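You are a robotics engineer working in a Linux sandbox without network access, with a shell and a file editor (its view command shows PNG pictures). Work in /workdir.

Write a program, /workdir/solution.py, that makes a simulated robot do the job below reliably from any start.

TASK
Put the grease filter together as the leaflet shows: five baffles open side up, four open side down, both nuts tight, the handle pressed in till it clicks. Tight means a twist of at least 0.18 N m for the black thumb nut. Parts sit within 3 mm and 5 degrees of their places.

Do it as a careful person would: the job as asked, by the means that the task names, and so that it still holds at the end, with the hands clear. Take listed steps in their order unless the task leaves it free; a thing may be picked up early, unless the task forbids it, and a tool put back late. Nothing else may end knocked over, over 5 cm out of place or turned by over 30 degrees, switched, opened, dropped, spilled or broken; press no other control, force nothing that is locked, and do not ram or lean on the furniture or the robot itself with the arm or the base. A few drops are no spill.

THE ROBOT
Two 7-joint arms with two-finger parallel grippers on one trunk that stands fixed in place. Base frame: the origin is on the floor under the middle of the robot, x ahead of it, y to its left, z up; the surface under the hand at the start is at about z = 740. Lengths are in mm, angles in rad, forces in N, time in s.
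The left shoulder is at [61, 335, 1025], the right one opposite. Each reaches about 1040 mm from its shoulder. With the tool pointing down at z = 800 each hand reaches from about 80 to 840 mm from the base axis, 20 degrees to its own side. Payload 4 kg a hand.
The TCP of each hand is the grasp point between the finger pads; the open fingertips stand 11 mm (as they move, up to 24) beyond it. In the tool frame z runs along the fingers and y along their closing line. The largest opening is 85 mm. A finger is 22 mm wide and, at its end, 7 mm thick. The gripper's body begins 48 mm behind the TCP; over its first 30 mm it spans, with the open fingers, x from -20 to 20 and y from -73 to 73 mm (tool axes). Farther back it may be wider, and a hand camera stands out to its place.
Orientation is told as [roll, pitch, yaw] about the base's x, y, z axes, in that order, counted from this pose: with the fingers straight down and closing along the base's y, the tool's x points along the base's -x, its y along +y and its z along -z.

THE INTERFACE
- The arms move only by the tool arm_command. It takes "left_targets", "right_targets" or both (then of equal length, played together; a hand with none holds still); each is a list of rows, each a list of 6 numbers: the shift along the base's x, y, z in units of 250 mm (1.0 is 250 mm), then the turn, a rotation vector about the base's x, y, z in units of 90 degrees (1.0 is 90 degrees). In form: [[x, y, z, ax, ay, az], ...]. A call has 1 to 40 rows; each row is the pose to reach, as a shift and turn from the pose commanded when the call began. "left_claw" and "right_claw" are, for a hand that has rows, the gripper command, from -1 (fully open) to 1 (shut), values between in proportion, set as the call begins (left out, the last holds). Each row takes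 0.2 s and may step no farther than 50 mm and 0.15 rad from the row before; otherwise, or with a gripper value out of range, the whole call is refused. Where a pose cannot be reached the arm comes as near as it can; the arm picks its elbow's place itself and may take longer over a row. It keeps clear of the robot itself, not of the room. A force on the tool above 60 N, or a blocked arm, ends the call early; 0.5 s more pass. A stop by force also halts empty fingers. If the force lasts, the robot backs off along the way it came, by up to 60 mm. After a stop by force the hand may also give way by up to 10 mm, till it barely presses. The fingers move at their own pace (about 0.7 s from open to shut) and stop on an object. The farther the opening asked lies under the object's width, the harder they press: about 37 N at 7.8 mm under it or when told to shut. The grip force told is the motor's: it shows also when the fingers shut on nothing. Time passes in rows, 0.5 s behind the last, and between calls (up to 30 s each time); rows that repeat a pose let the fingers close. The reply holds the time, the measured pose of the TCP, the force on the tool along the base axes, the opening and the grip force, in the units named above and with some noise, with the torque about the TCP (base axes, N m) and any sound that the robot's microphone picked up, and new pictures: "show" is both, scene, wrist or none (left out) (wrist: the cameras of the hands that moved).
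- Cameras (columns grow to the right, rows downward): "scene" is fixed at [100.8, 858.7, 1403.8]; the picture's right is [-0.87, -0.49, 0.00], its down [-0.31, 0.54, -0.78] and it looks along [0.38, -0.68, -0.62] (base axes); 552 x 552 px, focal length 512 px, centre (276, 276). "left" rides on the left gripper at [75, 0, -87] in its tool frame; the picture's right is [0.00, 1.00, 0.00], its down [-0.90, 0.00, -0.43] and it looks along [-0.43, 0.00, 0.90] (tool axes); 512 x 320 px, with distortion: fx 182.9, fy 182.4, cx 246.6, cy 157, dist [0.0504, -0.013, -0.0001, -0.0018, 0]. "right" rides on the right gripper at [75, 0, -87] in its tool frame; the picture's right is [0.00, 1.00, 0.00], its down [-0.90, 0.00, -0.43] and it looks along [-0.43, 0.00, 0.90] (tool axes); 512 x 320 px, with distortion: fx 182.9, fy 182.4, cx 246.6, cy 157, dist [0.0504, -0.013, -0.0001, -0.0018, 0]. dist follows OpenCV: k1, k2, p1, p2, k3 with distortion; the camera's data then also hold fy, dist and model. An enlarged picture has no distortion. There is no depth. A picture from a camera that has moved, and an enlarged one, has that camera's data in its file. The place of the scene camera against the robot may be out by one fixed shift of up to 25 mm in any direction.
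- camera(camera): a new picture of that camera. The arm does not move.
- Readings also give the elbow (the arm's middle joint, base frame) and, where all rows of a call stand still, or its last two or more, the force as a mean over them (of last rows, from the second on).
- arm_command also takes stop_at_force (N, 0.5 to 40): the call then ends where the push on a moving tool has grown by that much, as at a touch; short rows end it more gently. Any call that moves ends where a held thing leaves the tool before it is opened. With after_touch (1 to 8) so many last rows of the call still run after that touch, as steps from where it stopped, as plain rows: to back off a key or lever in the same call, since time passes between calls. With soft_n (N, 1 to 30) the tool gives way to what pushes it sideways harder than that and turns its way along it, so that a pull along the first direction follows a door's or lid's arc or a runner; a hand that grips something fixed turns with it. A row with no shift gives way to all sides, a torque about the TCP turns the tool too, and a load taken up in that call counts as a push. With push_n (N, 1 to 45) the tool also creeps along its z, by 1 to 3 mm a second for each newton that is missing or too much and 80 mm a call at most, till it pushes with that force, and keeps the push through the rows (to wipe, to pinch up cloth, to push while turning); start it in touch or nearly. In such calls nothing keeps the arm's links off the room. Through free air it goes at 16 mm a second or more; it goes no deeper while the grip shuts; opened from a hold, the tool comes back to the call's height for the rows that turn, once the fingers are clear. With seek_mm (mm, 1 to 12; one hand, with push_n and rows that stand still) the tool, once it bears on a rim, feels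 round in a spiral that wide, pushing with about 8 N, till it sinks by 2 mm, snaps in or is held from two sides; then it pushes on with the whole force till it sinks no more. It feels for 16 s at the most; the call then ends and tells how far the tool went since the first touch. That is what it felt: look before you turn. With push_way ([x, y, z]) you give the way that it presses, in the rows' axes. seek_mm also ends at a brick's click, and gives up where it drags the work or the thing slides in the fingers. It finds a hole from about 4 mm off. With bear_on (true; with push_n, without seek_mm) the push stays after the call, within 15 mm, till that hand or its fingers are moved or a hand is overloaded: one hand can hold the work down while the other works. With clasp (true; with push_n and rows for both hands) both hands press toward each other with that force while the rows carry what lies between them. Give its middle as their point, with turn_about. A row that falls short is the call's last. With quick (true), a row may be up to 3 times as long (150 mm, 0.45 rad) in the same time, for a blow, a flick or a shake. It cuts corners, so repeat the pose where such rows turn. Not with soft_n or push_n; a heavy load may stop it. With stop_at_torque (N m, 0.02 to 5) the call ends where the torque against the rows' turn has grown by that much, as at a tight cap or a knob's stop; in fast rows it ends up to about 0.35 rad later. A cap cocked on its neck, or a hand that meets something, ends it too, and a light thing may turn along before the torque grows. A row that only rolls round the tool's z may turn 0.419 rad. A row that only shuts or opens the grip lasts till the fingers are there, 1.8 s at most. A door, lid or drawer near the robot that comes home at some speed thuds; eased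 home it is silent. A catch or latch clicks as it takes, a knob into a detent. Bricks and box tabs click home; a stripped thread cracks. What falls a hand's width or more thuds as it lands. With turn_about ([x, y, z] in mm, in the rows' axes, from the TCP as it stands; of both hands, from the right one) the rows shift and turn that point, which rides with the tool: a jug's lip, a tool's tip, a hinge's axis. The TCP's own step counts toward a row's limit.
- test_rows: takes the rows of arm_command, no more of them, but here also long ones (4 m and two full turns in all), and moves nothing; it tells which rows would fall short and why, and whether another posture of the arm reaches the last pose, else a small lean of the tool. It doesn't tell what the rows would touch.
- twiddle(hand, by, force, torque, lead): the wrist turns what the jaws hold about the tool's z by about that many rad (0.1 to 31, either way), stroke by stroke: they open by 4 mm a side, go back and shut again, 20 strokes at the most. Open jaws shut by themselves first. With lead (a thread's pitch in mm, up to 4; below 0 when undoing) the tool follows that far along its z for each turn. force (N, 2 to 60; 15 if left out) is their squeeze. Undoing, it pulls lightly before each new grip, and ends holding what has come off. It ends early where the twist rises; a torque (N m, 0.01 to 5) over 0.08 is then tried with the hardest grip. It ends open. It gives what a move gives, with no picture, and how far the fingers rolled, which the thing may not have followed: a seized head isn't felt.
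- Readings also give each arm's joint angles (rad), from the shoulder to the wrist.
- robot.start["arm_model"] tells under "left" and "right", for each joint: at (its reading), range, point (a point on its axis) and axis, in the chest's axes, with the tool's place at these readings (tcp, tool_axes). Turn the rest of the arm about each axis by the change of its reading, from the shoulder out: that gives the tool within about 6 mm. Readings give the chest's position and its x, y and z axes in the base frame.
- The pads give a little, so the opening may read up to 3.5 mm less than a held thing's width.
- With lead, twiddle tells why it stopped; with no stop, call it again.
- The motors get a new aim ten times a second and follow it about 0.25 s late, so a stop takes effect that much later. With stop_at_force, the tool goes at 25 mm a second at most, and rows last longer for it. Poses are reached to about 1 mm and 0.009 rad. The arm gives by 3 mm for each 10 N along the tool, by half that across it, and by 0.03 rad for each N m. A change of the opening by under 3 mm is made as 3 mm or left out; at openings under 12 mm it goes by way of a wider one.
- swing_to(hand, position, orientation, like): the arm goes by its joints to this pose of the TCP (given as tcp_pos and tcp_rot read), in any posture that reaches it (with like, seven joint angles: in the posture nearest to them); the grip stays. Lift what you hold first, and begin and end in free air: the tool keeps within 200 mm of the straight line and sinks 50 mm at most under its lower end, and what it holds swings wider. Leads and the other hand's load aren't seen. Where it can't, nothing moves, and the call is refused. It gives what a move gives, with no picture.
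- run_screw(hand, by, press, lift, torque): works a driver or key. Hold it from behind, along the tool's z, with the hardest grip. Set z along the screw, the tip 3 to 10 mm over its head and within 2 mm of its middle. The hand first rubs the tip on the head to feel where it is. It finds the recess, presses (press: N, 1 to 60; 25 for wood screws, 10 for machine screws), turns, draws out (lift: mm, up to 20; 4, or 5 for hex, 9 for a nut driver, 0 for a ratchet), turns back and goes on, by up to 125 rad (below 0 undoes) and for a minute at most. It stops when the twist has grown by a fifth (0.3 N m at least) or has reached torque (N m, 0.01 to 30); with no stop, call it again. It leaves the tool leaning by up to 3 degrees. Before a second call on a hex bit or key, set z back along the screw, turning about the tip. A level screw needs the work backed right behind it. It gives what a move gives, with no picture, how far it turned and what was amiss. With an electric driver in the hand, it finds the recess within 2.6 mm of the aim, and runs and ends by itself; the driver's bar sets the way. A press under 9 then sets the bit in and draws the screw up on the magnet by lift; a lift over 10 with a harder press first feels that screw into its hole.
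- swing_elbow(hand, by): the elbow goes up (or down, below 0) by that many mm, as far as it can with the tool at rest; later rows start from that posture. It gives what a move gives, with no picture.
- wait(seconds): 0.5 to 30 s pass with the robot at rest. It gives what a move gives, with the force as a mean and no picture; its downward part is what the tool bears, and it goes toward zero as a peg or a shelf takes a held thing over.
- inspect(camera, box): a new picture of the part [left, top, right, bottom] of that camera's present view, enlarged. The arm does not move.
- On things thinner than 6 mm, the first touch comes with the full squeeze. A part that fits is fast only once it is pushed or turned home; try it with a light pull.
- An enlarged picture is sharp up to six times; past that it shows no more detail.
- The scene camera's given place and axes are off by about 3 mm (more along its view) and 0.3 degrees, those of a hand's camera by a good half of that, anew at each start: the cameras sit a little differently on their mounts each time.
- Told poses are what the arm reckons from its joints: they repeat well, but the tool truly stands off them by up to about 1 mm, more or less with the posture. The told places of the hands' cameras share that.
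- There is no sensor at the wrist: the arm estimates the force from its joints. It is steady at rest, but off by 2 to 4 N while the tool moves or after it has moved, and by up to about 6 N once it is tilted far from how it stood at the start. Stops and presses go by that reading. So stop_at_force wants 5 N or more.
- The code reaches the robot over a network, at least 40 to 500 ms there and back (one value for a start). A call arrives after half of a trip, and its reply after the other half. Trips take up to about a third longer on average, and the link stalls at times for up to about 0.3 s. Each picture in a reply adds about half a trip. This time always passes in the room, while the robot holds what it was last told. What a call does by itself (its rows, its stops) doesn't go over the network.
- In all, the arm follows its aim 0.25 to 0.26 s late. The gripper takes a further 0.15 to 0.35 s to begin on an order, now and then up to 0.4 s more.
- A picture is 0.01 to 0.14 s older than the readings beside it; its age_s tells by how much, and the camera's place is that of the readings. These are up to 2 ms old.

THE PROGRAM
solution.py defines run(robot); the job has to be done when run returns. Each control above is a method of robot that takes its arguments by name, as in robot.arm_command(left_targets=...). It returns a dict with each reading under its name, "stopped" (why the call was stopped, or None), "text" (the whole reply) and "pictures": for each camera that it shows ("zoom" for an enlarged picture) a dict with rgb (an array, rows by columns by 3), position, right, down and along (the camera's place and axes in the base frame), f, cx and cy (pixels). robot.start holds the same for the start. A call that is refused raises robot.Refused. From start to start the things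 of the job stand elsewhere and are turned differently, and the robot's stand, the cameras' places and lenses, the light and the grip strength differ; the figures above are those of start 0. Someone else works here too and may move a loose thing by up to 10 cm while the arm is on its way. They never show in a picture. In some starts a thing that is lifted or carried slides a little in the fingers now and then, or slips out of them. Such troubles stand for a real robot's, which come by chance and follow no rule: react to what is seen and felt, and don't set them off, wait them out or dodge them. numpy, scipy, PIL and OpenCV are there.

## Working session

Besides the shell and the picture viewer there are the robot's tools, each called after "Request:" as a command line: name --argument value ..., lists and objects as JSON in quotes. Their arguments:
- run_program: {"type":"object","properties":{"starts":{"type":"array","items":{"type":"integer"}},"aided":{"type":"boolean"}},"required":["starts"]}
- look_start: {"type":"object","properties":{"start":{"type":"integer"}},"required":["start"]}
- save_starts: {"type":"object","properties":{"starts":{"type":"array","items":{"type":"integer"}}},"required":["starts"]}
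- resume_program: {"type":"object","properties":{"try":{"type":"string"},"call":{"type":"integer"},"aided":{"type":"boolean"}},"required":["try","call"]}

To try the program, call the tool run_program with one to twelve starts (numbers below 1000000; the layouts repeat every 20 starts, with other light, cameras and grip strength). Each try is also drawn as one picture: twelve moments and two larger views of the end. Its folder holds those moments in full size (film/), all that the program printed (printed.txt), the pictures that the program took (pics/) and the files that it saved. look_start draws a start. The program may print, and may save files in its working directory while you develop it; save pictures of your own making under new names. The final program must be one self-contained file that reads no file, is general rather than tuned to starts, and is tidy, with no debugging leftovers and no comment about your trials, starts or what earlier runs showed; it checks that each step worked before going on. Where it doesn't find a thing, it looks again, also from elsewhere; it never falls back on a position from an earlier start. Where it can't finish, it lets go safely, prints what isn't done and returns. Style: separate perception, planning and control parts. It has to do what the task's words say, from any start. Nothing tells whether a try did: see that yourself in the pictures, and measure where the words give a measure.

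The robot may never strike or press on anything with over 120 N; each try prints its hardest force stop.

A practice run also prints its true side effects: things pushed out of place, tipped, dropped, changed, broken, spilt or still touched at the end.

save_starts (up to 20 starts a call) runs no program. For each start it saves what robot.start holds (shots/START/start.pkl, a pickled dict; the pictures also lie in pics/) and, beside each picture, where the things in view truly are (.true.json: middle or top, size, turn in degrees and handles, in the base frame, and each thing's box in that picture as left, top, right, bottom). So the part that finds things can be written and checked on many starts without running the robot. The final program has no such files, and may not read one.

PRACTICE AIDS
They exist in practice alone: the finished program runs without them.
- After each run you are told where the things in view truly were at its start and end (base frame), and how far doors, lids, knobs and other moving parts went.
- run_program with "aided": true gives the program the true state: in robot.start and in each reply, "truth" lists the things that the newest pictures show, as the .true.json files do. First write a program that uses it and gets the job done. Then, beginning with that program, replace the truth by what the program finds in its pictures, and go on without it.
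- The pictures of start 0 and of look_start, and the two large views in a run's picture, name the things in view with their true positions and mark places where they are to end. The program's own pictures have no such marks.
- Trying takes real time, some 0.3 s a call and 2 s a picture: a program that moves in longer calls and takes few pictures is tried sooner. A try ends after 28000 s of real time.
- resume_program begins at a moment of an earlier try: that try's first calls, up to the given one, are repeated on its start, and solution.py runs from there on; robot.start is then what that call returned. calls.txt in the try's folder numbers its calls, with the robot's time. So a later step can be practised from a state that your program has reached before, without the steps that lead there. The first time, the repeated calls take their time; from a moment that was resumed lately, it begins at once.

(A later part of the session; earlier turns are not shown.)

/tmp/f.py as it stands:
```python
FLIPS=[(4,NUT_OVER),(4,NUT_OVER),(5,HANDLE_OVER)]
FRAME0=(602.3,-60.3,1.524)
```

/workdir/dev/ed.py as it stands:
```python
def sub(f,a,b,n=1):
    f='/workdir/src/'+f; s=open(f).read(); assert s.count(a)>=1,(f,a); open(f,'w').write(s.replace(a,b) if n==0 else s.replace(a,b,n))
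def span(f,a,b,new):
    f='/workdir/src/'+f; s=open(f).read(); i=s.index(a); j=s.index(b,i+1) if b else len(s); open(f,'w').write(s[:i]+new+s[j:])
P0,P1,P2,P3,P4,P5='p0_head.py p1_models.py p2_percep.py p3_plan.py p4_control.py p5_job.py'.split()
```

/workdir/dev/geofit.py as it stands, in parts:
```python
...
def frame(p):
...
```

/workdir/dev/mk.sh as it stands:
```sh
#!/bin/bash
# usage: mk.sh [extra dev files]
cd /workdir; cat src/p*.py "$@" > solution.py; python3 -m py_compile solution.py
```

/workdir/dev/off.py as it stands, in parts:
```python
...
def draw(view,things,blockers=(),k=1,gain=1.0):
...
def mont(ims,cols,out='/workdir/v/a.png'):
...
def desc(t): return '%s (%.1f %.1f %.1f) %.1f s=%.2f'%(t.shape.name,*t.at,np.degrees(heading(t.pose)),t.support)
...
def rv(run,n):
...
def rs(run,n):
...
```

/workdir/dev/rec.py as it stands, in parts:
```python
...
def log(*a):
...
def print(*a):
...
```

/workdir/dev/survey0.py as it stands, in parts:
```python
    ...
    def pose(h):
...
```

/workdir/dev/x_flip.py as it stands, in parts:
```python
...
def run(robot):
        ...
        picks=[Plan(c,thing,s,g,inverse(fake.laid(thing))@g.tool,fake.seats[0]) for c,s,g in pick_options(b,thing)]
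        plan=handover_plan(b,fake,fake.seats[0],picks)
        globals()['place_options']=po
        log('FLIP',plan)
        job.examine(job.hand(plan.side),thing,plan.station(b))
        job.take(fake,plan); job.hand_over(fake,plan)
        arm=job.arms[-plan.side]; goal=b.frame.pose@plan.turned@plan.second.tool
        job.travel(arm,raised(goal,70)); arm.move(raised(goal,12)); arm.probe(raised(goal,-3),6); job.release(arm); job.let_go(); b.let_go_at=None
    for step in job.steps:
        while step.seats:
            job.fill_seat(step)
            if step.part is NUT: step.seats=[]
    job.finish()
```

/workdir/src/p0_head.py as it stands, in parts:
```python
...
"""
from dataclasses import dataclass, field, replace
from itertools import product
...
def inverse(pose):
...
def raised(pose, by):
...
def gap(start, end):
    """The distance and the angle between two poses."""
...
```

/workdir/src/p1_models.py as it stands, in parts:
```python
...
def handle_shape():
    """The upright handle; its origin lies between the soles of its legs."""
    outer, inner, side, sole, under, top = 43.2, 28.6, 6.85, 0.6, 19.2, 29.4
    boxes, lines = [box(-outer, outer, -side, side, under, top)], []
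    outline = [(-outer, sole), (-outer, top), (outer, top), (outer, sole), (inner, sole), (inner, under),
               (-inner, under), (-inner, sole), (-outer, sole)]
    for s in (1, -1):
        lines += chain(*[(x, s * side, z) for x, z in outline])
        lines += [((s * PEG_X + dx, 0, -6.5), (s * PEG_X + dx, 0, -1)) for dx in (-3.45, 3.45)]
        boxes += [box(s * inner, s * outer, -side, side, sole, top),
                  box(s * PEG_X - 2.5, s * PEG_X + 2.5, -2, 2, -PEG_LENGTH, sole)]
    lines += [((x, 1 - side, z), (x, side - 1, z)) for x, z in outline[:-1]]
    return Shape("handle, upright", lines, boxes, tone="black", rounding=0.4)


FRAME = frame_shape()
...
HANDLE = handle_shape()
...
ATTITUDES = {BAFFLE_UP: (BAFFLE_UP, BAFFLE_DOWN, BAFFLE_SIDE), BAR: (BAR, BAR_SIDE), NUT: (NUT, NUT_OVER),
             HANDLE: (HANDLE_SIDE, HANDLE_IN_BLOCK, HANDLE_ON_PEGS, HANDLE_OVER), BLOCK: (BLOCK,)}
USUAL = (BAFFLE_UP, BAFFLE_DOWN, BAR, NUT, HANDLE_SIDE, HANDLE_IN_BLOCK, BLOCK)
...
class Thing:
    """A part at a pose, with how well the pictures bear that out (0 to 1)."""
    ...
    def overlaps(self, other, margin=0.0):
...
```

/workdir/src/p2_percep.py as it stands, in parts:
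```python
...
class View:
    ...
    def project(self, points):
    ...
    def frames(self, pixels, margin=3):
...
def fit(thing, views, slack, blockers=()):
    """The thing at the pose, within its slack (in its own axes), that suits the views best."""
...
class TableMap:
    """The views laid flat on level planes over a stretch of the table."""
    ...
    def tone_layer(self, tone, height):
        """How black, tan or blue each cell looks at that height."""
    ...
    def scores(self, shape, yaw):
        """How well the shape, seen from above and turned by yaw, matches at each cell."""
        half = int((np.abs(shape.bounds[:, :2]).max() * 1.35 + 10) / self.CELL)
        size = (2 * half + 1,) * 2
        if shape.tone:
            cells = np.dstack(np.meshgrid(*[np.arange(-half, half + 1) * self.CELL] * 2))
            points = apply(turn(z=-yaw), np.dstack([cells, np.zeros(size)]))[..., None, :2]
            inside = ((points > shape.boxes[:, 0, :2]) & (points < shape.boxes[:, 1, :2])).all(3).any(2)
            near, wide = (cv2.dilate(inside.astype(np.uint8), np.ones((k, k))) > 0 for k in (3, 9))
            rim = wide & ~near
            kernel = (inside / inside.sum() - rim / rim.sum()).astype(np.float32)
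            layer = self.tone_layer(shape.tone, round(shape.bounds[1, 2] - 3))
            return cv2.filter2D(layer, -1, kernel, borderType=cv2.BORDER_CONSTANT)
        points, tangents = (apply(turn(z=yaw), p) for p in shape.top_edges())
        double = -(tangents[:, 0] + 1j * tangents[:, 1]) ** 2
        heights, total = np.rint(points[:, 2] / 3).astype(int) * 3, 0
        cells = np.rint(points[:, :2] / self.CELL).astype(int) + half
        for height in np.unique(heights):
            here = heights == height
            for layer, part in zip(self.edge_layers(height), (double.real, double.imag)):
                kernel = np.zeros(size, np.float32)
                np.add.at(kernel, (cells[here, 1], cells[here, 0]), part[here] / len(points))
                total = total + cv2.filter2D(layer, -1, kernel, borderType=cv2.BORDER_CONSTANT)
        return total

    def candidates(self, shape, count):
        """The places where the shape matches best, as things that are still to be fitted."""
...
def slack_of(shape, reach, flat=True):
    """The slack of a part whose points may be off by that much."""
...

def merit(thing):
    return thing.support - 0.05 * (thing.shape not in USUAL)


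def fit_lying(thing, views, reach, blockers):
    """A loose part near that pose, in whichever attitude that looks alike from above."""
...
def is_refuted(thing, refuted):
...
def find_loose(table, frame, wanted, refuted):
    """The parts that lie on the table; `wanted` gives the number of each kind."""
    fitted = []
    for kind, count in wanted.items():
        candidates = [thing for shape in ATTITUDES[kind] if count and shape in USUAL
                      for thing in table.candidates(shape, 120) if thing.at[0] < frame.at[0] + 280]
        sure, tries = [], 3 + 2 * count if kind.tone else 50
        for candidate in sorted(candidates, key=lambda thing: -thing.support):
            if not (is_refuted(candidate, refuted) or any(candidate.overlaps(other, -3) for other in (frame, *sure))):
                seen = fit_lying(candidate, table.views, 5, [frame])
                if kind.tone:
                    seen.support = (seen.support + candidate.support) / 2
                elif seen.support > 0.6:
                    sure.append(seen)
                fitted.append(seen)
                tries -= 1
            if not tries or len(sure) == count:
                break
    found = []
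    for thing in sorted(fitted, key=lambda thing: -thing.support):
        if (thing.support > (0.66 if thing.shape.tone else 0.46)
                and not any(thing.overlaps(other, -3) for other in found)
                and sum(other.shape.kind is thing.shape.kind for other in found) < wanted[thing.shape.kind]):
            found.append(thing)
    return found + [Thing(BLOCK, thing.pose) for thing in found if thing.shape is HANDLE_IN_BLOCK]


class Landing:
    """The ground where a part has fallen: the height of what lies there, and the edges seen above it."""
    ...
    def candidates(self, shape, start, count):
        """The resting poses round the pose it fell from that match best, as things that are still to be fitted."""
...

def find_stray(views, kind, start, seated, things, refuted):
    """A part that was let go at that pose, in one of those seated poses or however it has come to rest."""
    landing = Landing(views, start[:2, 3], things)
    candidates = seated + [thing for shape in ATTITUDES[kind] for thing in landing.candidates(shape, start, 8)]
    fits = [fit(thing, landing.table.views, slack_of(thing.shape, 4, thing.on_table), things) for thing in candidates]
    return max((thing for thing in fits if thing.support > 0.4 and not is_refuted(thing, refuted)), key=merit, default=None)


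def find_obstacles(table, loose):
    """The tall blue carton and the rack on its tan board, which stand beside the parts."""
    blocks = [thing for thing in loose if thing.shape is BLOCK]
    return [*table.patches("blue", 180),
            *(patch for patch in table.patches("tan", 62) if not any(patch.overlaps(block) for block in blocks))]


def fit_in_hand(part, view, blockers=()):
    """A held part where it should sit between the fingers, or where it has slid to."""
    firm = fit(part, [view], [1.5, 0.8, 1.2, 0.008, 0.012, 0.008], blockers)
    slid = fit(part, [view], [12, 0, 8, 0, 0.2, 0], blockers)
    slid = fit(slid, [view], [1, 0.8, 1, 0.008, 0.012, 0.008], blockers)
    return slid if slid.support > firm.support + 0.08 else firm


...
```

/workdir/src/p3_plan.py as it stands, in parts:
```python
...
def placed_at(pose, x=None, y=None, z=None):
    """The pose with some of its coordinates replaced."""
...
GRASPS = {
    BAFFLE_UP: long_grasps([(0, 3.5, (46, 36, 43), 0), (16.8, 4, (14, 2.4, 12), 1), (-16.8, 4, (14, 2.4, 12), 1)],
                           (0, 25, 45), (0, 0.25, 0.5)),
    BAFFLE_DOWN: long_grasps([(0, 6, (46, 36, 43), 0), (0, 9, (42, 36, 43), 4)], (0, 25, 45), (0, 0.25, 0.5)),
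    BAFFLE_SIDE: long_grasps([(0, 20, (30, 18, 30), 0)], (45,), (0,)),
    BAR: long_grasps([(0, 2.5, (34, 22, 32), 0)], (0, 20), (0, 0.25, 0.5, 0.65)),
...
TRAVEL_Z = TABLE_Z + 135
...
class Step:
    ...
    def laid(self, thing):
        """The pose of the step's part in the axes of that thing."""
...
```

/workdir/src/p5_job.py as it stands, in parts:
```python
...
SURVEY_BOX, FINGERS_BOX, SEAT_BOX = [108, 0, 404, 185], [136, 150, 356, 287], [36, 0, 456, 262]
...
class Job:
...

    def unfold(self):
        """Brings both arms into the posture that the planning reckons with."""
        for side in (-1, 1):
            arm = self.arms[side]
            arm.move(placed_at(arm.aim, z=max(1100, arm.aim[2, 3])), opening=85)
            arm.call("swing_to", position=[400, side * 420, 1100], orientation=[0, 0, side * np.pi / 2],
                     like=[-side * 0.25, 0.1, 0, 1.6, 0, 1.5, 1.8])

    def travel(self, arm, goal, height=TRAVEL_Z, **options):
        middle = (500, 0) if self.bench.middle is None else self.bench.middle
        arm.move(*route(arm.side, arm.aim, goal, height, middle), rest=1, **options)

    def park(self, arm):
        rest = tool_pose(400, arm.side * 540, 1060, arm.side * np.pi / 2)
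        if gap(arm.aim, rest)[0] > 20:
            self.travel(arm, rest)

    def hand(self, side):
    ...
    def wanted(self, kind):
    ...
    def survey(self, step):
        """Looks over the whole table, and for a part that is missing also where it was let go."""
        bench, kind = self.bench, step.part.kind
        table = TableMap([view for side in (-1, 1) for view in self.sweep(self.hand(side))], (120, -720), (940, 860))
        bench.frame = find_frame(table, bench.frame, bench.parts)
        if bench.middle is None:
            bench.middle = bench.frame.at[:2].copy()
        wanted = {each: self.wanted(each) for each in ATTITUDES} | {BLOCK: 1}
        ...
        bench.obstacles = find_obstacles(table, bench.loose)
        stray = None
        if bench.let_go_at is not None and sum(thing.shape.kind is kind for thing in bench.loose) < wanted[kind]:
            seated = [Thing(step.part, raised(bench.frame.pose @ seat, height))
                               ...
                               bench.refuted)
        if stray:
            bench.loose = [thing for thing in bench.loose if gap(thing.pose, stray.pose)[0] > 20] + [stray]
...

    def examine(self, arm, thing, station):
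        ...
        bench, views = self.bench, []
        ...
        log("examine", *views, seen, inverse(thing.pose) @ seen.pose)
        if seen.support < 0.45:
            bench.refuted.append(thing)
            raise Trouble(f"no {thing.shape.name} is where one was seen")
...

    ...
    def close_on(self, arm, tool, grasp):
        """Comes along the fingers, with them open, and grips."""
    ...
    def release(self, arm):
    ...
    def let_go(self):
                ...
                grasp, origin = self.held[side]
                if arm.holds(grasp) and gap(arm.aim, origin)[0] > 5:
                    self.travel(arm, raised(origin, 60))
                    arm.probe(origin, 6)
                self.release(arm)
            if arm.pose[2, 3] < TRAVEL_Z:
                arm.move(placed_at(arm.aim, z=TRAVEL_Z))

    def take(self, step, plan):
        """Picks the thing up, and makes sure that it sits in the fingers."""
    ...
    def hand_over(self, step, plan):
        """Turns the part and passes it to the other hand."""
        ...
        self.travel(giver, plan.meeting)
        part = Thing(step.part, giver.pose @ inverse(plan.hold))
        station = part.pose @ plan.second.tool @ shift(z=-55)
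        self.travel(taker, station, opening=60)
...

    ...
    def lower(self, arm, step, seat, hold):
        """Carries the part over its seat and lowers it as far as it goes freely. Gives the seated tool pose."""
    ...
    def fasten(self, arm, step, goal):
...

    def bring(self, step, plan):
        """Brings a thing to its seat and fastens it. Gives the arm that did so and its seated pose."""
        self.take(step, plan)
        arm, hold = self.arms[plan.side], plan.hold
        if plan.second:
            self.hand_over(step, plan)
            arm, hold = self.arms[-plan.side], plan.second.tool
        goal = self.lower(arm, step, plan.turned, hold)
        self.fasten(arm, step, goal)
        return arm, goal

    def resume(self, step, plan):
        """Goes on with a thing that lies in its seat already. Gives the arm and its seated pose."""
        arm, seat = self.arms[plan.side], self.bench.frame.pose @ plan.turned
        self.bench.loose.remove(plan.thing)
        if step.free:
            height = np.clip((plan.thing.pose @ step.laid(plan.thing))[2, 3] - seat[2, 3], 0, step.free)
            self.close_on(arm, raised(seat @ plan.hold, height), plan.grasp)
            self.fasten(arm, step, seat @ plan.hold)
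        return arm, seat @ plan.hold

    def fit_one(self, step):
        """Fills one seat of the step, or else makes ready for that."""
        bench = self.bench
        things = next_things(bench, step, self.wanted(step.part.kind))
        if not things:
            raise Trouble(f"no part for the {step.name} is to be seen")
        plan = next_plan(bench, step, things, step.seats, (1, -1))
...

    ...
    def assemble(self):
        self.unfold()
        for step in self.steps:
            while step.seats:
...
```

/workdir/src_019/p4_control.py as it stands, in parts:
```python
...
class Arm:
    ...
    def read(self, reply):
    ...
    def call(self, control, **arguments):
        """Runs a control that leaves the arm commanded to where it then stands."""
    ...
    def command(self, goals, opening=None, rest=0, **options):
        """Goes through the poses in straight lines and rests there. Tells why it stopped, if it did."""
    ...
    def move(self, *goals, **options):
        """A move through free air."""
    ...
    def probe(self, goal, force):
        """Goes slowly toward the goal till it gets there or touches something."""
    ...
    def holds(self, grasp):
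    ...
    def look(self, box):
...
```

```bash
cd /workdir; grep -v -e '~' -e obstacle runs/025_start36/log.txt | cut -c1-190
```

```text
 522 survey
     #1-23
     <frame [603.9 -60.  740. ] 86.7 s=0.68>
     <nut [379.4 236.6 740. ] 0.0 s=0.89>
     <handle, on its side [ 433.5 -225.5  740. ] -114.9 s=0.86>
     <handle block [ 450.6 -400.3  740. ] 90.1 s=0.85>
     <nut [421.6 -94.6 740. ] 0.0 s=0.85>
 522 FLIP side 1 cost 0.4 <nut [379.4 236.6 740. ] 0.0 s=0.89> grasp [0. 0. 4.] tilt 0 w 28 seat [283.  241.3   0. ] handover
 536 examine #25 #26 <nut [378.4 236.2 740. ] 0.0 s=0.86> [-1.  -0.3  0.   0.   0.   0. ]
 542 grip l [378.1 236.7 766.9] w=28.1 F=[-0.4, 1.4, 1.9] 
 543 lifted #27 <nut [378.6 236.1 818.5] -0.1 s=0.97>
 568 handover #28 <nut, upside down [429.4   5.2 945.7] 173.7 s=0.86>(up [ 71. -71.]) [ 0.9 -0.2  3.3 -4.6  4.4 -0. ]
 574 grip r [429.6 -21.5 945.8] w=28.1 F=[-4.5, -1.2, 4.1] 
 649 survey
     #29-44
     <frame [604.2 -59.7 740. ] 86.7 s=0.68>
     <nut, upside down [380.2 235.7 740. ] 0.0 s=0.93>
     <nut [421.8 -94.5 740. ] 0.0 s=0.89>
     <handle, on its side [ 433.5 -225.2  740. ] -114.8 s=0.87>
     <handle block [ 450.6 -400.   740. ] 90.1 s=0.83>
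 649 FLIP side 1 cost 0.4 <nut [421.8 -94.5 740. ] 0.0 s=0.89> grasp [0. 0. 4.] tilt 0 w 28 seat [-45.2 180.1   0. ] handover
 664 examine #45 #46 <nut [421.6 -94.6 740. ] 0.0 s=0.86> [-0.2 -0.1  0.   0.   0.   0. ]
 671 grip l [421.8 -94.5 766.7] w=28.1 F=[-0.2, 1.0, 2.3] 
 672 lifted #47 <nut [421.4 -94.8 818.9] -0.0 s=0.97>
 697 handover #48 <nut, upside down [429.2   5.  945.9] 174.6 s=0.88>(up [ 71. -71.]) [ 1.1 -0.3  2.4 -3.3  4.   0. ]
 702 grip r [428.9 -21.5 946. ] w=28.1 F=[-3.8, -3.0, 1.5] 
 776 survey
     #49-64
     <frame [603.9 -60.  740. ] 86.6 s=0.72>
     <nut, upside down [379.9 235.9 740. ] 0.0 s=0.93>
     <nut, upside down [421.2 -96.2 740. ] 0.0 s=0.89>
     <handle, on its side [ 433.4 -225.4  740. ] -114.8 s=0.87>
     <handle block [ 450.5 -400.2  740. ] 90.1 s=0.84>
 776 FLIP side 1 cost 16.6 <handle, on its side [ 433.4 -225.4  740. ] -114.8 s=0.87> grasp [-36.    5.5   3.9] tilt 0 w 16 seat [-175.1  160.5    0. ] handover
 791 examine #65 #66 <handle, on its side [ 434.  -224.7  740. ] -114.8 s=0.89> [-0.8  0.3  0.   0.   0.   0. ]
 800 grip l [ 453.5 -194.6  766.9] w=16.1 F=[-0.5, -0.2, 3.1] 
 801 lifted #67 <handle, on its side [ 433.4 -224.9  819.1] -114.7 s=0.85>
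 818 handover #68 <handle, upside down [399.4  17.1 917.8] 151.3 s=0.96> [-1.9 -1.1 -3.8  0.1  0.3  0.1]
 826 grip r [368.8  33.5 957.1] w=13.9 F=[-2.8, -1.8, 0.0] 
 905 survey
     #69-84
     <frame [604.1 -60.  740. ] 86.7 s=0.74>
     <nut, upside down [379.8 235.6 740. ] 0.0 s=0.92>
     <nut, upside down [421.4 -96.4 740. ] 0.0 s=0.90>
     <handle block [ 450.5 -400.   740. ] 90.1 s=0.84>
 905 plan side -1 cost 0.4 <nut, upside down [379.8 235.6 740. ] 0.0 s=0.92> grasp [0.  0.  3.5] tilt 0 w 28 seat [127.    0.   42.4] handover
 921 examine #85 #86 <nut, upside down [378.6 236.1 740. ] 0.0 s=0.89> [-1.2  0.5  0.   0.   0.   0. ]
 930 grip r [378.5 236.2 766.7] w=28.1 F=[-2.8, 0.1, 2.7] 
 932 lifted #87 <nut, upside down [378.1 236.7 817.7] -0.3 s=0.91>
 954 handover #88 <nut [431.1  -4.7 944.6] 174.4 s=0.86>(up [-71.  71.]) [-0.2 -1.9  3.7  4.6 -4.1  0. ]
 960 grip l [430.9  22.3 944.3] w=28.1 F=[1.4, 1.5, 3.7] 
 985 hold #89 <nut [611.1  66.8 815.9] 58.0 s=0.97>(up [-6. -0.]) [-0.3  0.1 -2.1 -0.   3.6  0. ]
 985 frame #89 <frame [603.9 -59.8 740.5] 86.7 s=0.93> [-0.2  0.2]
 986 hold #90 <nut [610.9  66.7 801.4] 57.6 s=0.96> [ 0.1  0.  -0.1 -0.  -0.   0. ]
 986 frame #90 <frame [603.9 -60.  740.4] 86.7 s=0.94> [ 0.  -0.1]
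 989 lowered l [610.6  65.  818.8] w=28.1 F=[-0.4, 0.4, 4.5]  [ 0.  -0.2 -7.2 -0.3  0.1 -0.2]
1237 tightened l [610.4  66.8 811.3] w=41.3 F=[-0.2, 0.8, 2.0] he twist at the wrist rose to the torque asked for 38.06 [-1.4 -0.1  0.3 -0.   0.1 18.8] [-0.3  1.4]
1240 frame #91 <frame [604.2 -59.6 740.3] 86.7 s=0.93> [0.3 0.4]
1240 confirm #91 <nut [611.4  67.3 782.4] 57.9 s=0.95> [ 0.   0.2  0.   0.   0.  -0. ]
1240 !! Setback with the handle: no part for the handle is to be seen
1284 survey
     #92-107
     <frame [603.8 -59.3 740. ] 86.7 s=0.71>
     <handle block [ 450.8 -400.   740. ] 90.2 s=0.84>
1284 !! Setback with the handle: no part for the handle is to be seen
1331 survey
     #108-123
     <frame [603.8 -59.1 740. ] 86.8 s=0.70>
     <handle block [ 450.6 -400.1  740. ] 90.0 s=0.83>
1331 !! Setback with the handle: no part for the handle is to be seen
1378 survey
     #124-139
     <frame [603.6 -59.5 740. ] 86.7 s=0.69>
     <handle block [ 450.4 -400.3  740. ] 90.1 s=0.85>
1378 !! Setback with the handle: no part for the handle is to be seen
1425 survey
     #140-155
     <frame [603.7 -59.2 740. ] 86.8 s=0.69>
     <handle block [ 450.4 -400.1  740. ] 90.2 s=0.85>
1425 !! Setback with the handle: no part for the handle is to be seen
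1471 survey
     #156-171
     <frame [604.  -59.2 740. ] 86.7 s=0.65>
     <handle block [ 450.5 -400.4  740. ] 90.1 s=0.85>
1471 !! Setback with the handle: no part for the handle is to be seen
1518 survey
     #172-187
     <frame [603.7 -59.4 740. ] 86.7 s=0.61>
     <handle block [ 450.3 -400.2  740. ] 90.2 s=0.85>
1518 !! Setback with the handle: no part for the handle is to be seen
```

```bash
cd /workdir; cat > /tmp/t11.py <<'E'
exec(open('/workdir/dev/off.py').read())
vs,T=rs('025_start36',69); table=TableMap(vs,(120,-720),(940,860)); frame=Thing(FRAME,T[0][1])
for shape in ATTITUDES[HANDLE]:
    for t in table.candidates(shape,3):
        f=fit(t,vs,slack_of(shape,5),[frame]); g=fit_lying(t,vs,5,[frame]); print(desc(t),'|',desc(f),'|',desc(g))
m=TableMap(vs,(330,-330),(540,-120)); 
ims=[]
for v in vs:
    p=v.project(np.array([430,-225,755.]))
    if v.frames(p,20): ims.append(draw(v,[],k=3,gain=220/np.percentile(v.grey,90)).crop((3*p[0]-150,3*p[1]-150,3*p[0]+150,3*p[1]+150)))
mont(ims,4)
E
python3 /tmp/t11.py
```

```text
handle, on its side (444.0 -232.0 740.0) -113.3 s=0.59 | handle, on its side (444.3 -233.6 740.0) -114.5 s=0.47 | handle, on its side (444.3 -233.6 740.0) -114.5 s=0.47
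handle, on its side (422.0 -224.0 740.0) 63.7 s=0.58 | handle, on its side (420.5 -223.2 740.0) 64.8 s=0.44 | handle, on its side (420.5 -223.2 740.0) 64.8 s=0.44
handle, on its side (672.0 -54.0 740.0) -1.9 s=0.53 | handle, on its side (666.0 -54.2 740.0) -2.6 s=0.30 | handle, on its side (666.0 -54.2 740.0) -2.6 s=0.30
handle, in its block (658.0 -62.0 740.0) 175.1 s=0.72 | handle, in its block (659.2 -61.9 740.0) 177.1 s=0.30 | handle, upside down (661.1 -66.3 740.0) 176.6 s=0.41
handle, in its block (626.0 -678.0 740.0) 91.5 s=0.67 | handle, in its block (623.2 -682.5 740.0) 96.1 s=0.46 | handle, in its block (623.2 -682.5 740.0) 96.1 s=0.46
handle, in its block (654.0 -112.0 740.0) 0.0 s=0.65 | handle, in its block (655.4 -113.6 740.0) -3.5 s=0.19 | handle, upside down (657.2 -119.6 740.0) -3.4 s=0.40
handle, on its pegs (658.0 -62.0 740.0) 175.1 s=0.74 | handle, on its pegs (657.5 -62.5 740.0) 177.1 s=0.35 | handle, upside down (661.1 -66.3 740.0) 176.6 s=0.41
handle, on its pegs (656.0 -112.0 740.0) 175.1 s=0.74 | handle, on its pegs (657.1 -113.0 740.0) 176.8 s=0.23 | handle, upside down (657.3 -119.7 740.0) 176.4 s=0.40
handle, on its pegs (628.0 -680.0 740.0) 91.5 s=0.68 | handle, on its pegs (628.7 -683.0 740.0) 89.1 s=0.52 | handle, on its pegs (628.7 -683.0 740.0) 89.1 s=0.52
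handle, upside down (658.0 -62.0 740.0) 175.1 s=0.74 | handle, upside down (661.1 -66.3 740.0) 176.6 s=0.41 | handle, upside down (661.1 -66.3 740.0) 176.6 s=0.41
handle, upside down (654.0 -112.0 740.0) 175.1 s=0.72 | handle, upside down (657.2 -119.7 740.0) 176.5 s=0.39 | handle, upside down (657.2 -119.7 740.0) 176.5 s=0.39
handle, upside down (628.0 -680.0 740.0) 91.5 s=0.68 | handle, upside down (626.9 -684.1 740.0) 99.1 s=0.35 | handle, on its pegs (628.7 -683.0 740.0) 89.1 s=0.52
```

View /workdir/v/a.png

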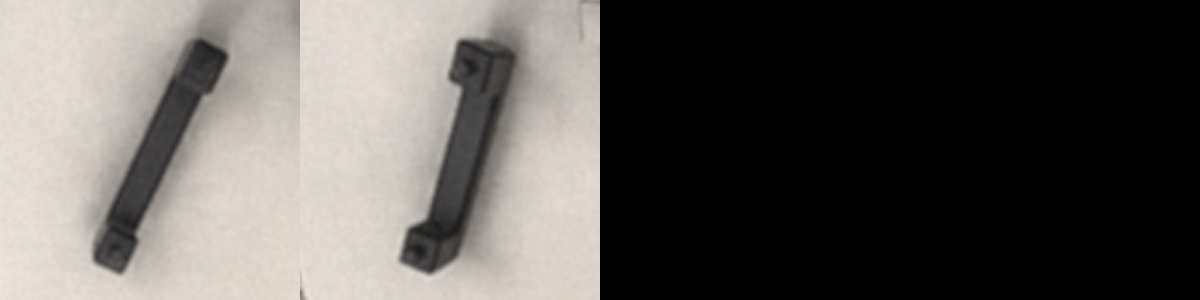

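```bash
cd /workdir; python3 - <<'E'
exec(open('/workdir/dev/ed.py').read())
sub(P2,'''            layer = self.tone_layer(shape.tone, round(shape.bounds[1, 2] - 3))
''','''            _, top = max(shape.boxes, key=lambda solid: np.prod(solid[1, :2] - solid[0, :2]))
            layer = self.tone_layer(shape.tone, round(top[2] - 3))
''')
span(P2,"def find_stray(","def find_obstacles(",'''def find_stray(table, bench, step):
    """A part that is not among the loose ones: in its seat, where it fell, or in an unusual attitude on the table."""
    things, shapes = [bench.frame, *bench.parts, *bench.loose], ATTITUDES[step.part.kind]
    candidates = [thing for shape in shapes if shape not in USUAL for thing in table.candidates(shape, 20)
                  if not any(thing.overlaps(other, -3) for other in things + bench.obstacles)]
    candidates = sorted(candidates, key=lambda thing: -thing.support)[:8]
    candidates += [Thing(step.part, raised(bench.frame.pose @ seat, height))
                   for seat in step.seats for height in {0, step.free}]
    if bench.let_go_at is not None:
        landing = Landing(table.views, bench.let_go_at[:2, 3], things)
        candidates += [thing for shape in shapes for thing in landing.candidates(shape, bench.let_go_at, 8)]
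    fits = [fit(thing, table.views, slack_of(thing.shape, 4, thing.on_table), things) for thing in candidates]
    log("strays", *sorted(fits, key=merit)[:-4:-1])
    return max((thing for thing in fits if credible(thing, 0.05) and not is_refuted(thing, bench.refuted)),
               key=merit, default=None)


''')
sub(P2,'''def merit(thing):''','''def credible(thing, allowance=0.0):
    return thing.support + allowance > (0.62 if thing.shape.tone else 0.46)


def merit(thing):''')
sub(P2,"(thing.support > (0.66 if thing.shape.tone else 0.46)\n                and not any(thing.overlaps(other, -3) for other in found)\n","(credible(thing) and not any(thing.overlaps(other, -3) for other in found)\n")
sub(P2,"seen.support = (seen.support + candidate.support) / 2","seen.support = 0.47 * (seen.support + candidate.support)")
span(P5,"        stray = None\n","        if stray:",'''        short = sum(thing.shape.kind is kind for thing in bench.loose) < wanted[kind]
        stray = short and find_stray(table, bench, step)
''')
sub(P5,"        if seen.support < 0.45:\n            bench.refuted","        if not credible(seen):\n            bench.refuted")
s=open('dev/x_flip.py').read()
E
printf 'FLIPS=[]\nFRAME0=(602.3,-60.3,1.524)\n' > /tmp/f.py; sed -i 's/^SKIP=.*/SKIP=globals().get("SKIP",4)/' dev/x_flip.py; echo "SKIP=5" >> /tmp/f.py; dev/mk.sh dev/rec.py /tmp/f.py dev/x_flip.py;  awk '$2>1238 && $2<1243' runs/025_start36/calls.txt
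```

```text
683 1238.1 s arm_command
684 1240.1 s arm_command
685 1240.2 s inspect
```

Request:
resume_program --try "runs/025_start36" --call 685

```text
start 36: the program crashed; ended at 1061 s after 4 calls; force stops 0; side effects: none; picture: runs/026_start36/film.png
truly, at the start (base frame, mm): 
truly, at the end (base frame, mm): filter frame middle [604.0, -59.0, 768.0], turned -93.0 degrees; steel baffle middle [609.0, 41.0, 752.0], turned -93.0 degrees; steel baffle middle [604.0, -60.0, 752.0], turned -93.0 degrees; steel baffle middle [606.0, -10.0, 752.0], turned 87.0 degrees; steel baffle middle [608.0, 16.0, 761.0], turned -93.0 degrees; steel baffle middle [599.0, -134.0, 761.0], turned -93.0 degrees; steel baffle middle [605.0, -34.0, 761.0], turned -93.0 degrees; steel baffle middle [602.0, -84.0, 761.0], turned -93.0 degrees; clamp bar middle [603.0, -60.0, 777.0], turned -93.0 degrees; black thumb nut middle [485.0, -251.0, 747.0], turned 114.0 degrees; black thumb nut middle [422.0, -95.0, 747.0], turned -51.0 degrees; black filter handle middle [432.0, -228.0, 760.0], turned -115.0 degrees; handle block middle [450.0, -400.0, 747.0], turned -90.0 degrees; leaflet middle [877.0, -118.0, 873.0], turned -100.0 degrees; long black divider middle [522.0, -750.0, 768.0], turned -90.0 degrees; short white divider middle [574.0, -750.0, 768.0], turned 90.0 degrees
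Traceback (most recent call last):
  File "solution.py", line 1740, in run
    for a in job.arms.values(): job.park(a)
                                ~~~~~~~~^^^
  File "solution.py", line 1360, in park
    self.travel(arm, rest)
    ~~~~~~~~~~~^^^^^^^^^^^
  File "solution.py", line 1355, in travel
    arm.move(*route(arm.side, arm.aim, goal, height, middle), rest=1, **options)
    ~~~~~~~~^^^^^^^^^^^^^^^^^^^^^^^^^^^^^^^^^^^^^^^^^^^^^^^^^^^^^^^^^^^^^^^^^^^^
  File "solution.py", line 1280, in move
    raise Trouble(f"the {self.name} arm stopped: {stopped}")
<run_path>.Trouble: the left arm stopped: it fell short
```

```bash
cd /workdir; grep -v -e '~' -e obstacle runs/026_start36/log.txt | cut -c1-220
```

```text
(no output)
```

```bash
cd /workdir; python3 - <<'E'
exec(open('/workdir/dev/ed.py').read())
span(P5,"    def unfold(self):","    def travel(",'''    def unfold(self, arm):
        """Lifts the arm and brings it into the posture that the planning reckons with."""
        arm.command([placed_at(arm.aim, z=max(1100, arm.aim[2, 3]))], opening=85)
        arm.call("swing_to", position=[400, arm.side * 420, 1100], orientation=[0, 0, arm.side * np.pi / 2],
                 like=[-arm.side * 0.25, 0.1, 0, 1.6, 0, 1.5, 1.8])

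''')
sub(P5,'''        if gap(arm.aim, rest)[0] > 20:
            self.travel(arm, rest)
''','''        if gap(arm.aim, rest)[0] < 20:
            return
        try:
            self.travel(arm, rest)
        except Trouble:
            self.unfold(arm)
            self.travel(arm, rest)
''')
sub(P5,"        self.unfold()\n","        for side in (-1, 1):\n            self.unfold(self.arms[side])\n")
s=open('dev/x_flip.py').read()
s=s.replace("    for step in job.steps:\n","    job.steps[4].seats=[] if NONUT else job.steps[4].seats\n    for step in job.steps:\n")
open('dev/x_flip.py','w').write(s)
E
printf 'FLIPS=[(5,HANDLE_OVER)]\nFRAME0=(602.3,-60.3,1.524)\nNONUT=1\n' > /tmp/f.py; dev/mk.sh dev/rec.py /tmp/f.py dev/x_flip.py
```

```text
(no output)
```

Request:
resume_program --try "runs/019_start36" --call 367

```text
start 36: the program ran to its end; ended at 850 s after 207 calls; force stops 0; side effects: none; picture: runs/027_start36/film.png
truly, at the start (base frame, mm): 
truly, at the end (base frame, mm): filter frame middle [604.0, -59.0, 768.0], turned -93.0 degrees; steel baffle middle [598.0, -160.0, 752.0], turned -93.0 degrees; steel baffle middle [609.0, 41.0, 752.0], turned -93.0 degrees; steel baffle middle [604.0, -60.0, 752.0], turned -93.0 degrees; steel baffle middle [601.0, -110.0, 752.0], turned -93.0 degrees; steel baffle middle [606.0, -10.0, 752.0], turned 87.0 degrees; steel baffle middle [608.0, 16.0, 761.0], turned -93.0 degrees; steel baffle middle [599.0, -134.0, 761.0], turned -93.0 degrees; steel baffle middle [605.0, -34.0, 761.0], turned -93.0 degrees; steel baffle middle [602.0, -84.0, 761.0], turned -93.0 degrees; clamp bar middle [603.0, -59.0, 777.0], turned -93.0 degrees; black thumb nut middle [378.0, 237.0,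 747.0], turned -167.0 degrees; black thumb nut middle [421.0, -94.0, 747.0], turned 50.0 degrees; black filter handle middle [603.0, -59.0, 794.0], turned -93.0 degrees; handle block middle [450.0, -400.0, 747.0], turned -90.0 degrees; rinse aid box middle [694.0, 585.0, 825.0], turned -90.0 degrees
745 Setback with the handle: the handle does not click in
```

```bash
cd /workdir; grep -v -e '~' -e obstacle runs/027_start36/log.txt | cut -c1-220 | tail -n +8
```

```text
 522 FLIP side 1 cost 16.6 <handle, on its side [ 433.4 -225.6  740. ] -114.9 s=0.82> grasp [-36.    5.5   3.9] tilt 0 w 16 seat [-175.   160.6    0. ] handover
 537 examine #25 #26 <handle, on its side [ 434.1 -224.8  740. ] -114.9 s=0.86> [-1.1  0.3  0.   0.   0.   0. ]
 546 grip l [ 453.9 -194.4  766.9] w=16.1 F=[-1.1, 0.8, 1.6] 
 547 lifted #27 <handle, on its side [ 433.9 -225.4  818.3] -114.5 s=0.84>
 563 handover #28 <handle, upside down [397.5  16.1 919.8] 151.4 s=0.97>(up [6. 6.]) [-0.8  1.1 -2.3  3.4 -1.2  0.2]
 569 grip r [367.   32.8 960. ] w=14.4 F=[-0.1, 2.3, 2.7] 
 647 strays <handle, upside down [ 433.8 -227.3  740. ] 65.1 s=0.80> <handle, upside down [ 526.8 -685.3  740. ] 89.1 s=0.43> <handle, on its pegs [858.  -50.8 740. ] 58.8 s=0.38>
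 647 survey
     #29-44
     <frame [604.  -60.1 740. ] 86.7 s=0.71>
     <handle block [ 450.5 -400.7  740. ] 90.2 s=0.79>
     <handle, upside down [ 433.8 -227.3  740. ] 65.1 s=0.80>
 647 plan side 1 cost 5.4 <handle, upside down [ 433.8 -227.3  740. ] 65.1 s=0.80> grasp [36.   0.  15.5] tilt 0 w 14 seat [ 0.   0.  42.4] handover
 665 examine #45 #46 <handle, upside down [ 433.6 -226.2  740. ] 64.7 s=0.88> [ 0.9  0.6  0.   0.   0.  -0.4]
 671 grip l [ 449.1 -193.5  778.4] w=13.9 F=[0.7, 1.7, 3.3] 
 672 lifted #47 <handle, upside down [ 433.9 -226.6  818.1] 64.5 s=0.93>
 690 handover #48 <handle, upright [429.3  13.6 982.1] 85.9 s=0.85>(up [-100.    0.]) [-1.3 -0.6 -2.1 -1.5  1.4  0.2]
 696 grip r [429.5 -30.4 981.9] w=13.9 F=[-0.6, -3.0, 2.7] 
 720 hold #49 <handle, upright [603.8 -59.9 817.3] 86.3 s=0.87> [ 0.2  0.2 -9.3  0.   0.4 -0.1]
 720 frame #49 <frame [603.  -59.8 739.2] 86.8 s=0.85> [-1.   0.3]
 721 hold #50 <handle, upright [603.2 -60.  796.9] 87.0 s=0.88> [-0.3  0.  -0.4  0.1  0.   0.1]
 721 frame #50 <frame [603.5 -59.9 739.2] 86.9 s=0.83> [ 0.5 -0.1]
 726 lowered r [603.7 -59.9 844.1] w=13.9 F=[-4.0, -1.4, -0.2]  [ 0.4  0.  -8.1 -0.2  0.1 -0.1]
 728 pressed r [608.9 -60.2 841.6] w=14.4 F=[-4.4, -4.7, 30.4]  [ 0.3  5.2 -5.6 -1.4  0.4  0.2]
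 745 pressed r [609.5 -60.8 840.2] w=13.9 F=[-2.1, 3.5, 8.8]  [-0.3  5.9 -4.2 -0.3  0.4 -0.2]
 745 !! Setback with the handle: the handle does not click in
 797 survey
     #51-66
     <frame [603.9 -60.  740. ] 86.6 s=0.70>
     <handle block [ 450.7 -400.6  740. ] 90.2 s=0.79>
     <handle, on its pegs [ 434.  -225.6  740. ] 64.8 s=0.74>
 797 plan side -1 cost 1.8 <handle, on its pegs [ 434.  -225.6  740. ] 64.8 s=0.74> grasp [ 0.  0. 30.] tilt 0 w 14 seat [ 0.   0.  42.4]
 813 examine #67 #68 <handle, on its pegs [ 433.8 -225.1  740. ] 64.9 s=0.76> [0.4 0.5 0.  0.  0.  0.2]
 826 grip r [ 434.2 -224.9  793.4] w=13.9 F=[-1.2, -0.6, -1.2] 
 827 lifted #69 <handle, on its pegs [ 431.1 -228.5  815.1] 64.9 s=0.91>
 830 hold #70 <handle, upright [603.7 -61.3 825.8] 86.2 s=0.78> [-0.5  0.  -0.2 -0.   0.1 -0.2]
 830 frame #70 <frame [603.2 -59.8 739.3] 86.8 s=0.84> [-0.7  0.2]
 831 hold #71 <handle, upright [602.4 -63.1 794.1] 86.7 s=0.90> [-3.1  0.1 -2.7 -0.1  0.5  0. ]
 831 frame #71 <frame [603.3 -59.6 739.5] 86.8 s=0.85> [0.2 0.2]
 834 lowered r [603.9 -56.1 837.3] w=13.9 F=[-1.5, -0.8, 1.2]  [ 0.4  0.2 -7.9  0.  -0.   0.1]
 836 pressed r [605.2 -55.4 835.7] w=13.9 F=[-7.8, -3.9, 30.9]  [ 1.1  1.4 -6.3 -0.4 -0.   0.1]
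   HEARD snap t=841
 841 pressed r [601.5 -59.5 826.9] w=13.9 F=[-4.1, -0.5, 0.0]  sides; the commanded pose is now the measured one [-3.2 -2.   2.5 -2.1  1.   0.3]
 846 frame #72 <frame [603.3 -60.  739.1] 86.9 s=0.81> [-0.  -0.4]
 846 confirm #72 <handle, upright [603.  -59.2 782.4] 86.6 s=0.73> [ 0.7  0.3  0.   0.   0.  -0.2]
```

```bash
cd /workdir; cat > /tmp/t12.py <<'E'
exec(open('/workdir/dev/off.py').read())
ims=[]
for n in (49,50,70,71):
    v=rv('027_start36',n); t=v.things[0]
    g=min(GRASPS[HANDLE],key=lambda g:gap(v.tool@inverse(g.tool),t.pose)[1]); p=Thing(HANDLE,v.tool@inverse(g.tool))
    firm=fit(p,[v],[1.5, 0.8, 1.2, 0.008, 0.012, 0.008]); print(n,desc(firm),desc(t))
    ims.append(draw(v,[t,firm],k=4,gain=260/np.percentile(v.grey,90)).crop((1024-130,560,1024+130,1280)))
mont(ims,4)
E
python3 /tmp/t12.py
```

```text
49 handle, upright (603.9 -60.6 826.5) 86.6 s=0.56 handle, upright (603.8 -59.9 817.3) 86.3 s=0.87
50 handle, upright (603.0 -60.5 806.4) 87.0 s=0.57 handle, upright (603.2 -60.0 796.9) 87.0 s=0.88
70 handle, upright (603.7 -61.3 825.8) 86.2 s=0.78 handle, upright (603.7 -61.3 825.8) 86.2 s=0.78
71 handle, upright (602.7 -60.1 796.8) 86.6 s=0.79 handle, upright (602.4 -63.1 794.1) 86.7 s=0.90
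```

View /workdir/v/a.png

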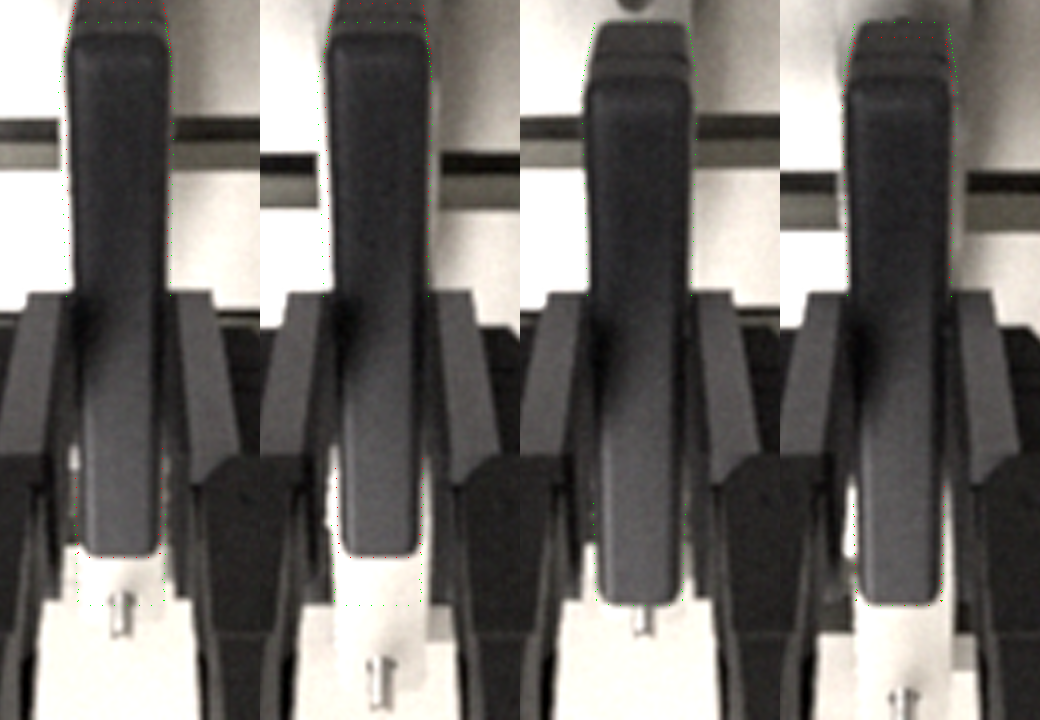

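```bash
cd /workdir; python3 - <<'E'
exec(open('/workdir/dev/ed.py').read())
sub(P1,"43.2, 28.6, 6.85,","43.2, 28.6, 6.7,")
sub(P2,"slid = fit(part, [view], [12, 0, 8, 0, 0.2, 0], blockers)","slid = fit(part, [view], [1.5 if part.shape.tone else 12, 0, 10, 0, 0.2, 0], blockers)")
sub(P0,"from dataclasses import","from contextlib import suppress\nfrom dataclasses import")
sub(P5,'''                if arm.holds(grasp) and gap(arm.aim, origin)[0] > 5:
                    self.travel(arm, raised(origin, 60))
                    arm.probe(origin, 6)
''','''                if arm.holds(grasp) and gap(arm.aim, origin)[0] > 12:
                    with suppress(Trouble):
                        self.travel(arm, raised(origin, 60))
                        arm.probe(origin, 6)
''')
sub(P5,"                arm.move(placed_at(arm.aim, z=TRAVEL_Z))\n","                arm.command([placed_at(arm.aim, z=TRAVEL_Z)])\n")
sub(P5,'''        part = Thing(step.part, giver.pose @ inverse(plan.hold))
''','''        part = fit_in_hand(Thing(step.part, giver.pose @ inverse(plan.hold)), giver.look(SEAT_BOX))
        log("held out", part, plan.hold @ inverse(giver.pose) @ part.pose)
''')
span(P5,"    def bring(","    def fit_one(",'''    def bring(self, step, plan):
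        """Brings a thing to its seat and fastens it. Gives the arm that did so and its seated pose."""
        self.take(step, plan)
        arm, hold = self.arms[plan.side], plan.hold
        if plan.second:
            self.hand_over(step, plan)
            arm, hold = self.arms[-plan.side], plan.second.tool
        goal = self.lower(arm, step, plan.turned, hold)
        deep = self.bench.frame.pose @ plan.turned @ hold
        if step.free and goal[2, 3] > deep[2, 3] + 4:
            self.release(arm)
            self.close_on(arm, raised(deep, step.free), plan.second or plan.grasp)
            goal = deep
        self.fasten(arm, step, goal)
        return arm, goal

    def resume(self, step, plan):
        """Goes on with a thing that lies in its seat already. Gives the arm and its seated pose."""
        arm, seat = self.arms[plan.side], self.bench.frame.pose @ plan.turned
        self.bench.loose.remove(plan.thing)
        if step.free:
            height = np.clip((plan.thing.pose @ step.laid(plan.thing))[2, 3] - seat[2, 3], 0, step.free)
            self.close_on(arm, raised(seat @ plan.hold, height), plan.grasp)
            self.fasten(arm, step, seat @ plan.hold)
        return arm, seat @ plan.hold

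''')
sub(P5,'''        """Brings a thing to its seat and fastens it. Gives the arm that did so and its seated pose."""
''','''        """Brings a thing to its seat and fastens it, with a new grip if it has slid toward the fingertips.

        Gives the arm that did so and its seated pose.
        """
''')
E
dev/mk.sh dev/rec.py dev/x_drop.py
```

```text
(no output)
```

Request:
run_program --starts '[43,45,46]' --aided true

```text
start 43: the program ran to its end; ended at 1738 s after 760 calls; force stops 0; side effects: none; picture: runs/028_start43/film.png
truly, at the start (base frame, mm): filter frame middle [518.0, 69.0, 768.0], turned 170.0 degrees; steel baffle middle [483.0, 252.0, 749.0], turned -100.0 degrees; steel baffle middle [613.0, 327.0, 749.0], turned -87.0 degrees; steel baffle middle [517.0, 393.0, 749.0], turned -89.0 degrees; steel baffle middle [562.0, 451.0, 749.0], turned -91.0 degrees; steel baffle middle [540.0, 603.0, 749.0], turned -77.0 degrees; steel baffle middle [529.0, -105.0, 749.0], turned -90.0 degrees; steel baffle middle [500.0, -193.0, 749.0], turned -90.0 degrees; steel baffle middle [565.0, -250.0, 749.0], turned -87.0 degrees; steel baffle middle [571.0, -356.0, 749.0], turned -82.0 degrees; clamp bar middle [336.0, 493.0, 746.0], turned 107.0 degrees; black thumb nut middle [314.0, -2.0, 747.0], turned 135.0 degrees; black thumb nut middle [296.0, -140.0, 747.0], turned 53.0 degrees; black filter handle middle [367.0, -135.0, 765.0], turned -97.0 degrees; handle block middle [367.0, -135.0, 747.0], turned -97.0 degrees
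truly, at the end (base frame, mm): filter frame middle [518.0, 71.0, 768.0], turned 170.0 degrees; steel baffle middle [420.0, 89.0, 752.0], turned -11.0 degrees; steel baffle middle [617.0, 52.0, 752.0], turned -10.0 degrees; steel baffle middle [568.0, 61.0, 752.0], turned -10.0 degrees; steel baffle middle [469.0, 80.0, 752.0], turned -10.0 degrees; steel baffle middle [519.0, 72.0, 752.0], turned -10.0 degrees; steel baffle middle [444.0, 85.0, 761.0], turned -10.0 degrees; steel baffle middle [592.0, 57.0, 761.0], turned -10.0 degrees; steel baffle middle [494.0, 75.0, 761.0], turned -10.0 degrees; steel baffle middle [543.0, 66.0, 761.0], turned 169.0 degrees; clamp bar middle [518.0, 71.0, 777.0], turned 169.0 degrees; black thumb nut middle [643.0, 48.0, 790.0], turned 93.0 degrees; black thumb nut middle [393.0, 94.0, 790.0], turned 22.0 degrees; black filter handle middle [518.0, 71.0, 794.0], turned -11.0 degrees; long black divider middle [422.0, -600.0, 768.0], turned -90.0 degrees; short white divider middle [474.0, -600.0, 768.0], turned 90.0 degrees
671 Setback with the baffles, open side down: the right arm stopped: stopped in row 10 (right hand): the held thing left the tool; the commanded pose is now the measured 
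1738 The filter is assembled.
real 1205 s, cpu 186 s, 189 pictures

start 45: the program ran to its end; ended at 1100 s after 585 calls; force stops 0; side effects: none; picture: runs/028_start45/film.png
truly, at the start (base frame, mm): 
truly, at the end (base frame, mm): 
302 Setback with the outer baffles, open side up: the baffle, open side up does not go into its seat
465 Setback with the outer baffles, open side up: the baffle, open side up does not go into its seat
610 Setback with the outer baffles, open side up: the baffle, open side up does not go into its seat
728 Setback with the outer baffles, open side up: the frame is not where it was
846 Setback with the outer baffles, open side up: the frame is not where it was
964 Setback with the outer baffles, open side up: the frame is not where it was
1079 Setback with the outer baffles, open side up: the frame is not where it was
1092 Given up: the outer baffles, open side up could not be fitted
1100 Not done: outer baffles, open side up; inner baffles, open side up; baffles, open side down; clamp bar; thumb nuts; handle
real 811 s, cpu 270 s, 187 pictures

start 46: the program ran to its end; ended at 1140 s after 573 calls; force stops 0; side effects: none; picture: runs/028_start46/film.png
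truly, at the start (base frame, mm): 
truly, at the end (base frame, mm): 
404 Setback with the inner baffles, open side up: the baffle, open side up does not go into its seat
569 Setback with the inner baffles, open side up: the baffle, open side up does not go into its seat
741 Setback with the inner baffles, open side up: the baffle, open side up does not go into its seat
911 Setback with the inner baffles, open side up: the baffle, open side up does not go into its seat
1032 Setback with the inner baffles, open side up: the grip is not as wide as the part
1134 Setback with the inner baffles, open side up: no baffle, open side down is where one was seen
1134 Given up: the inner baffles, open side up could not be fitted
1140 Not done: inner baffles, open side up; baffles, open side down; clamp bar; thumb nuts; handle
real 966 s, cpu 406 s, 171 pictures
```

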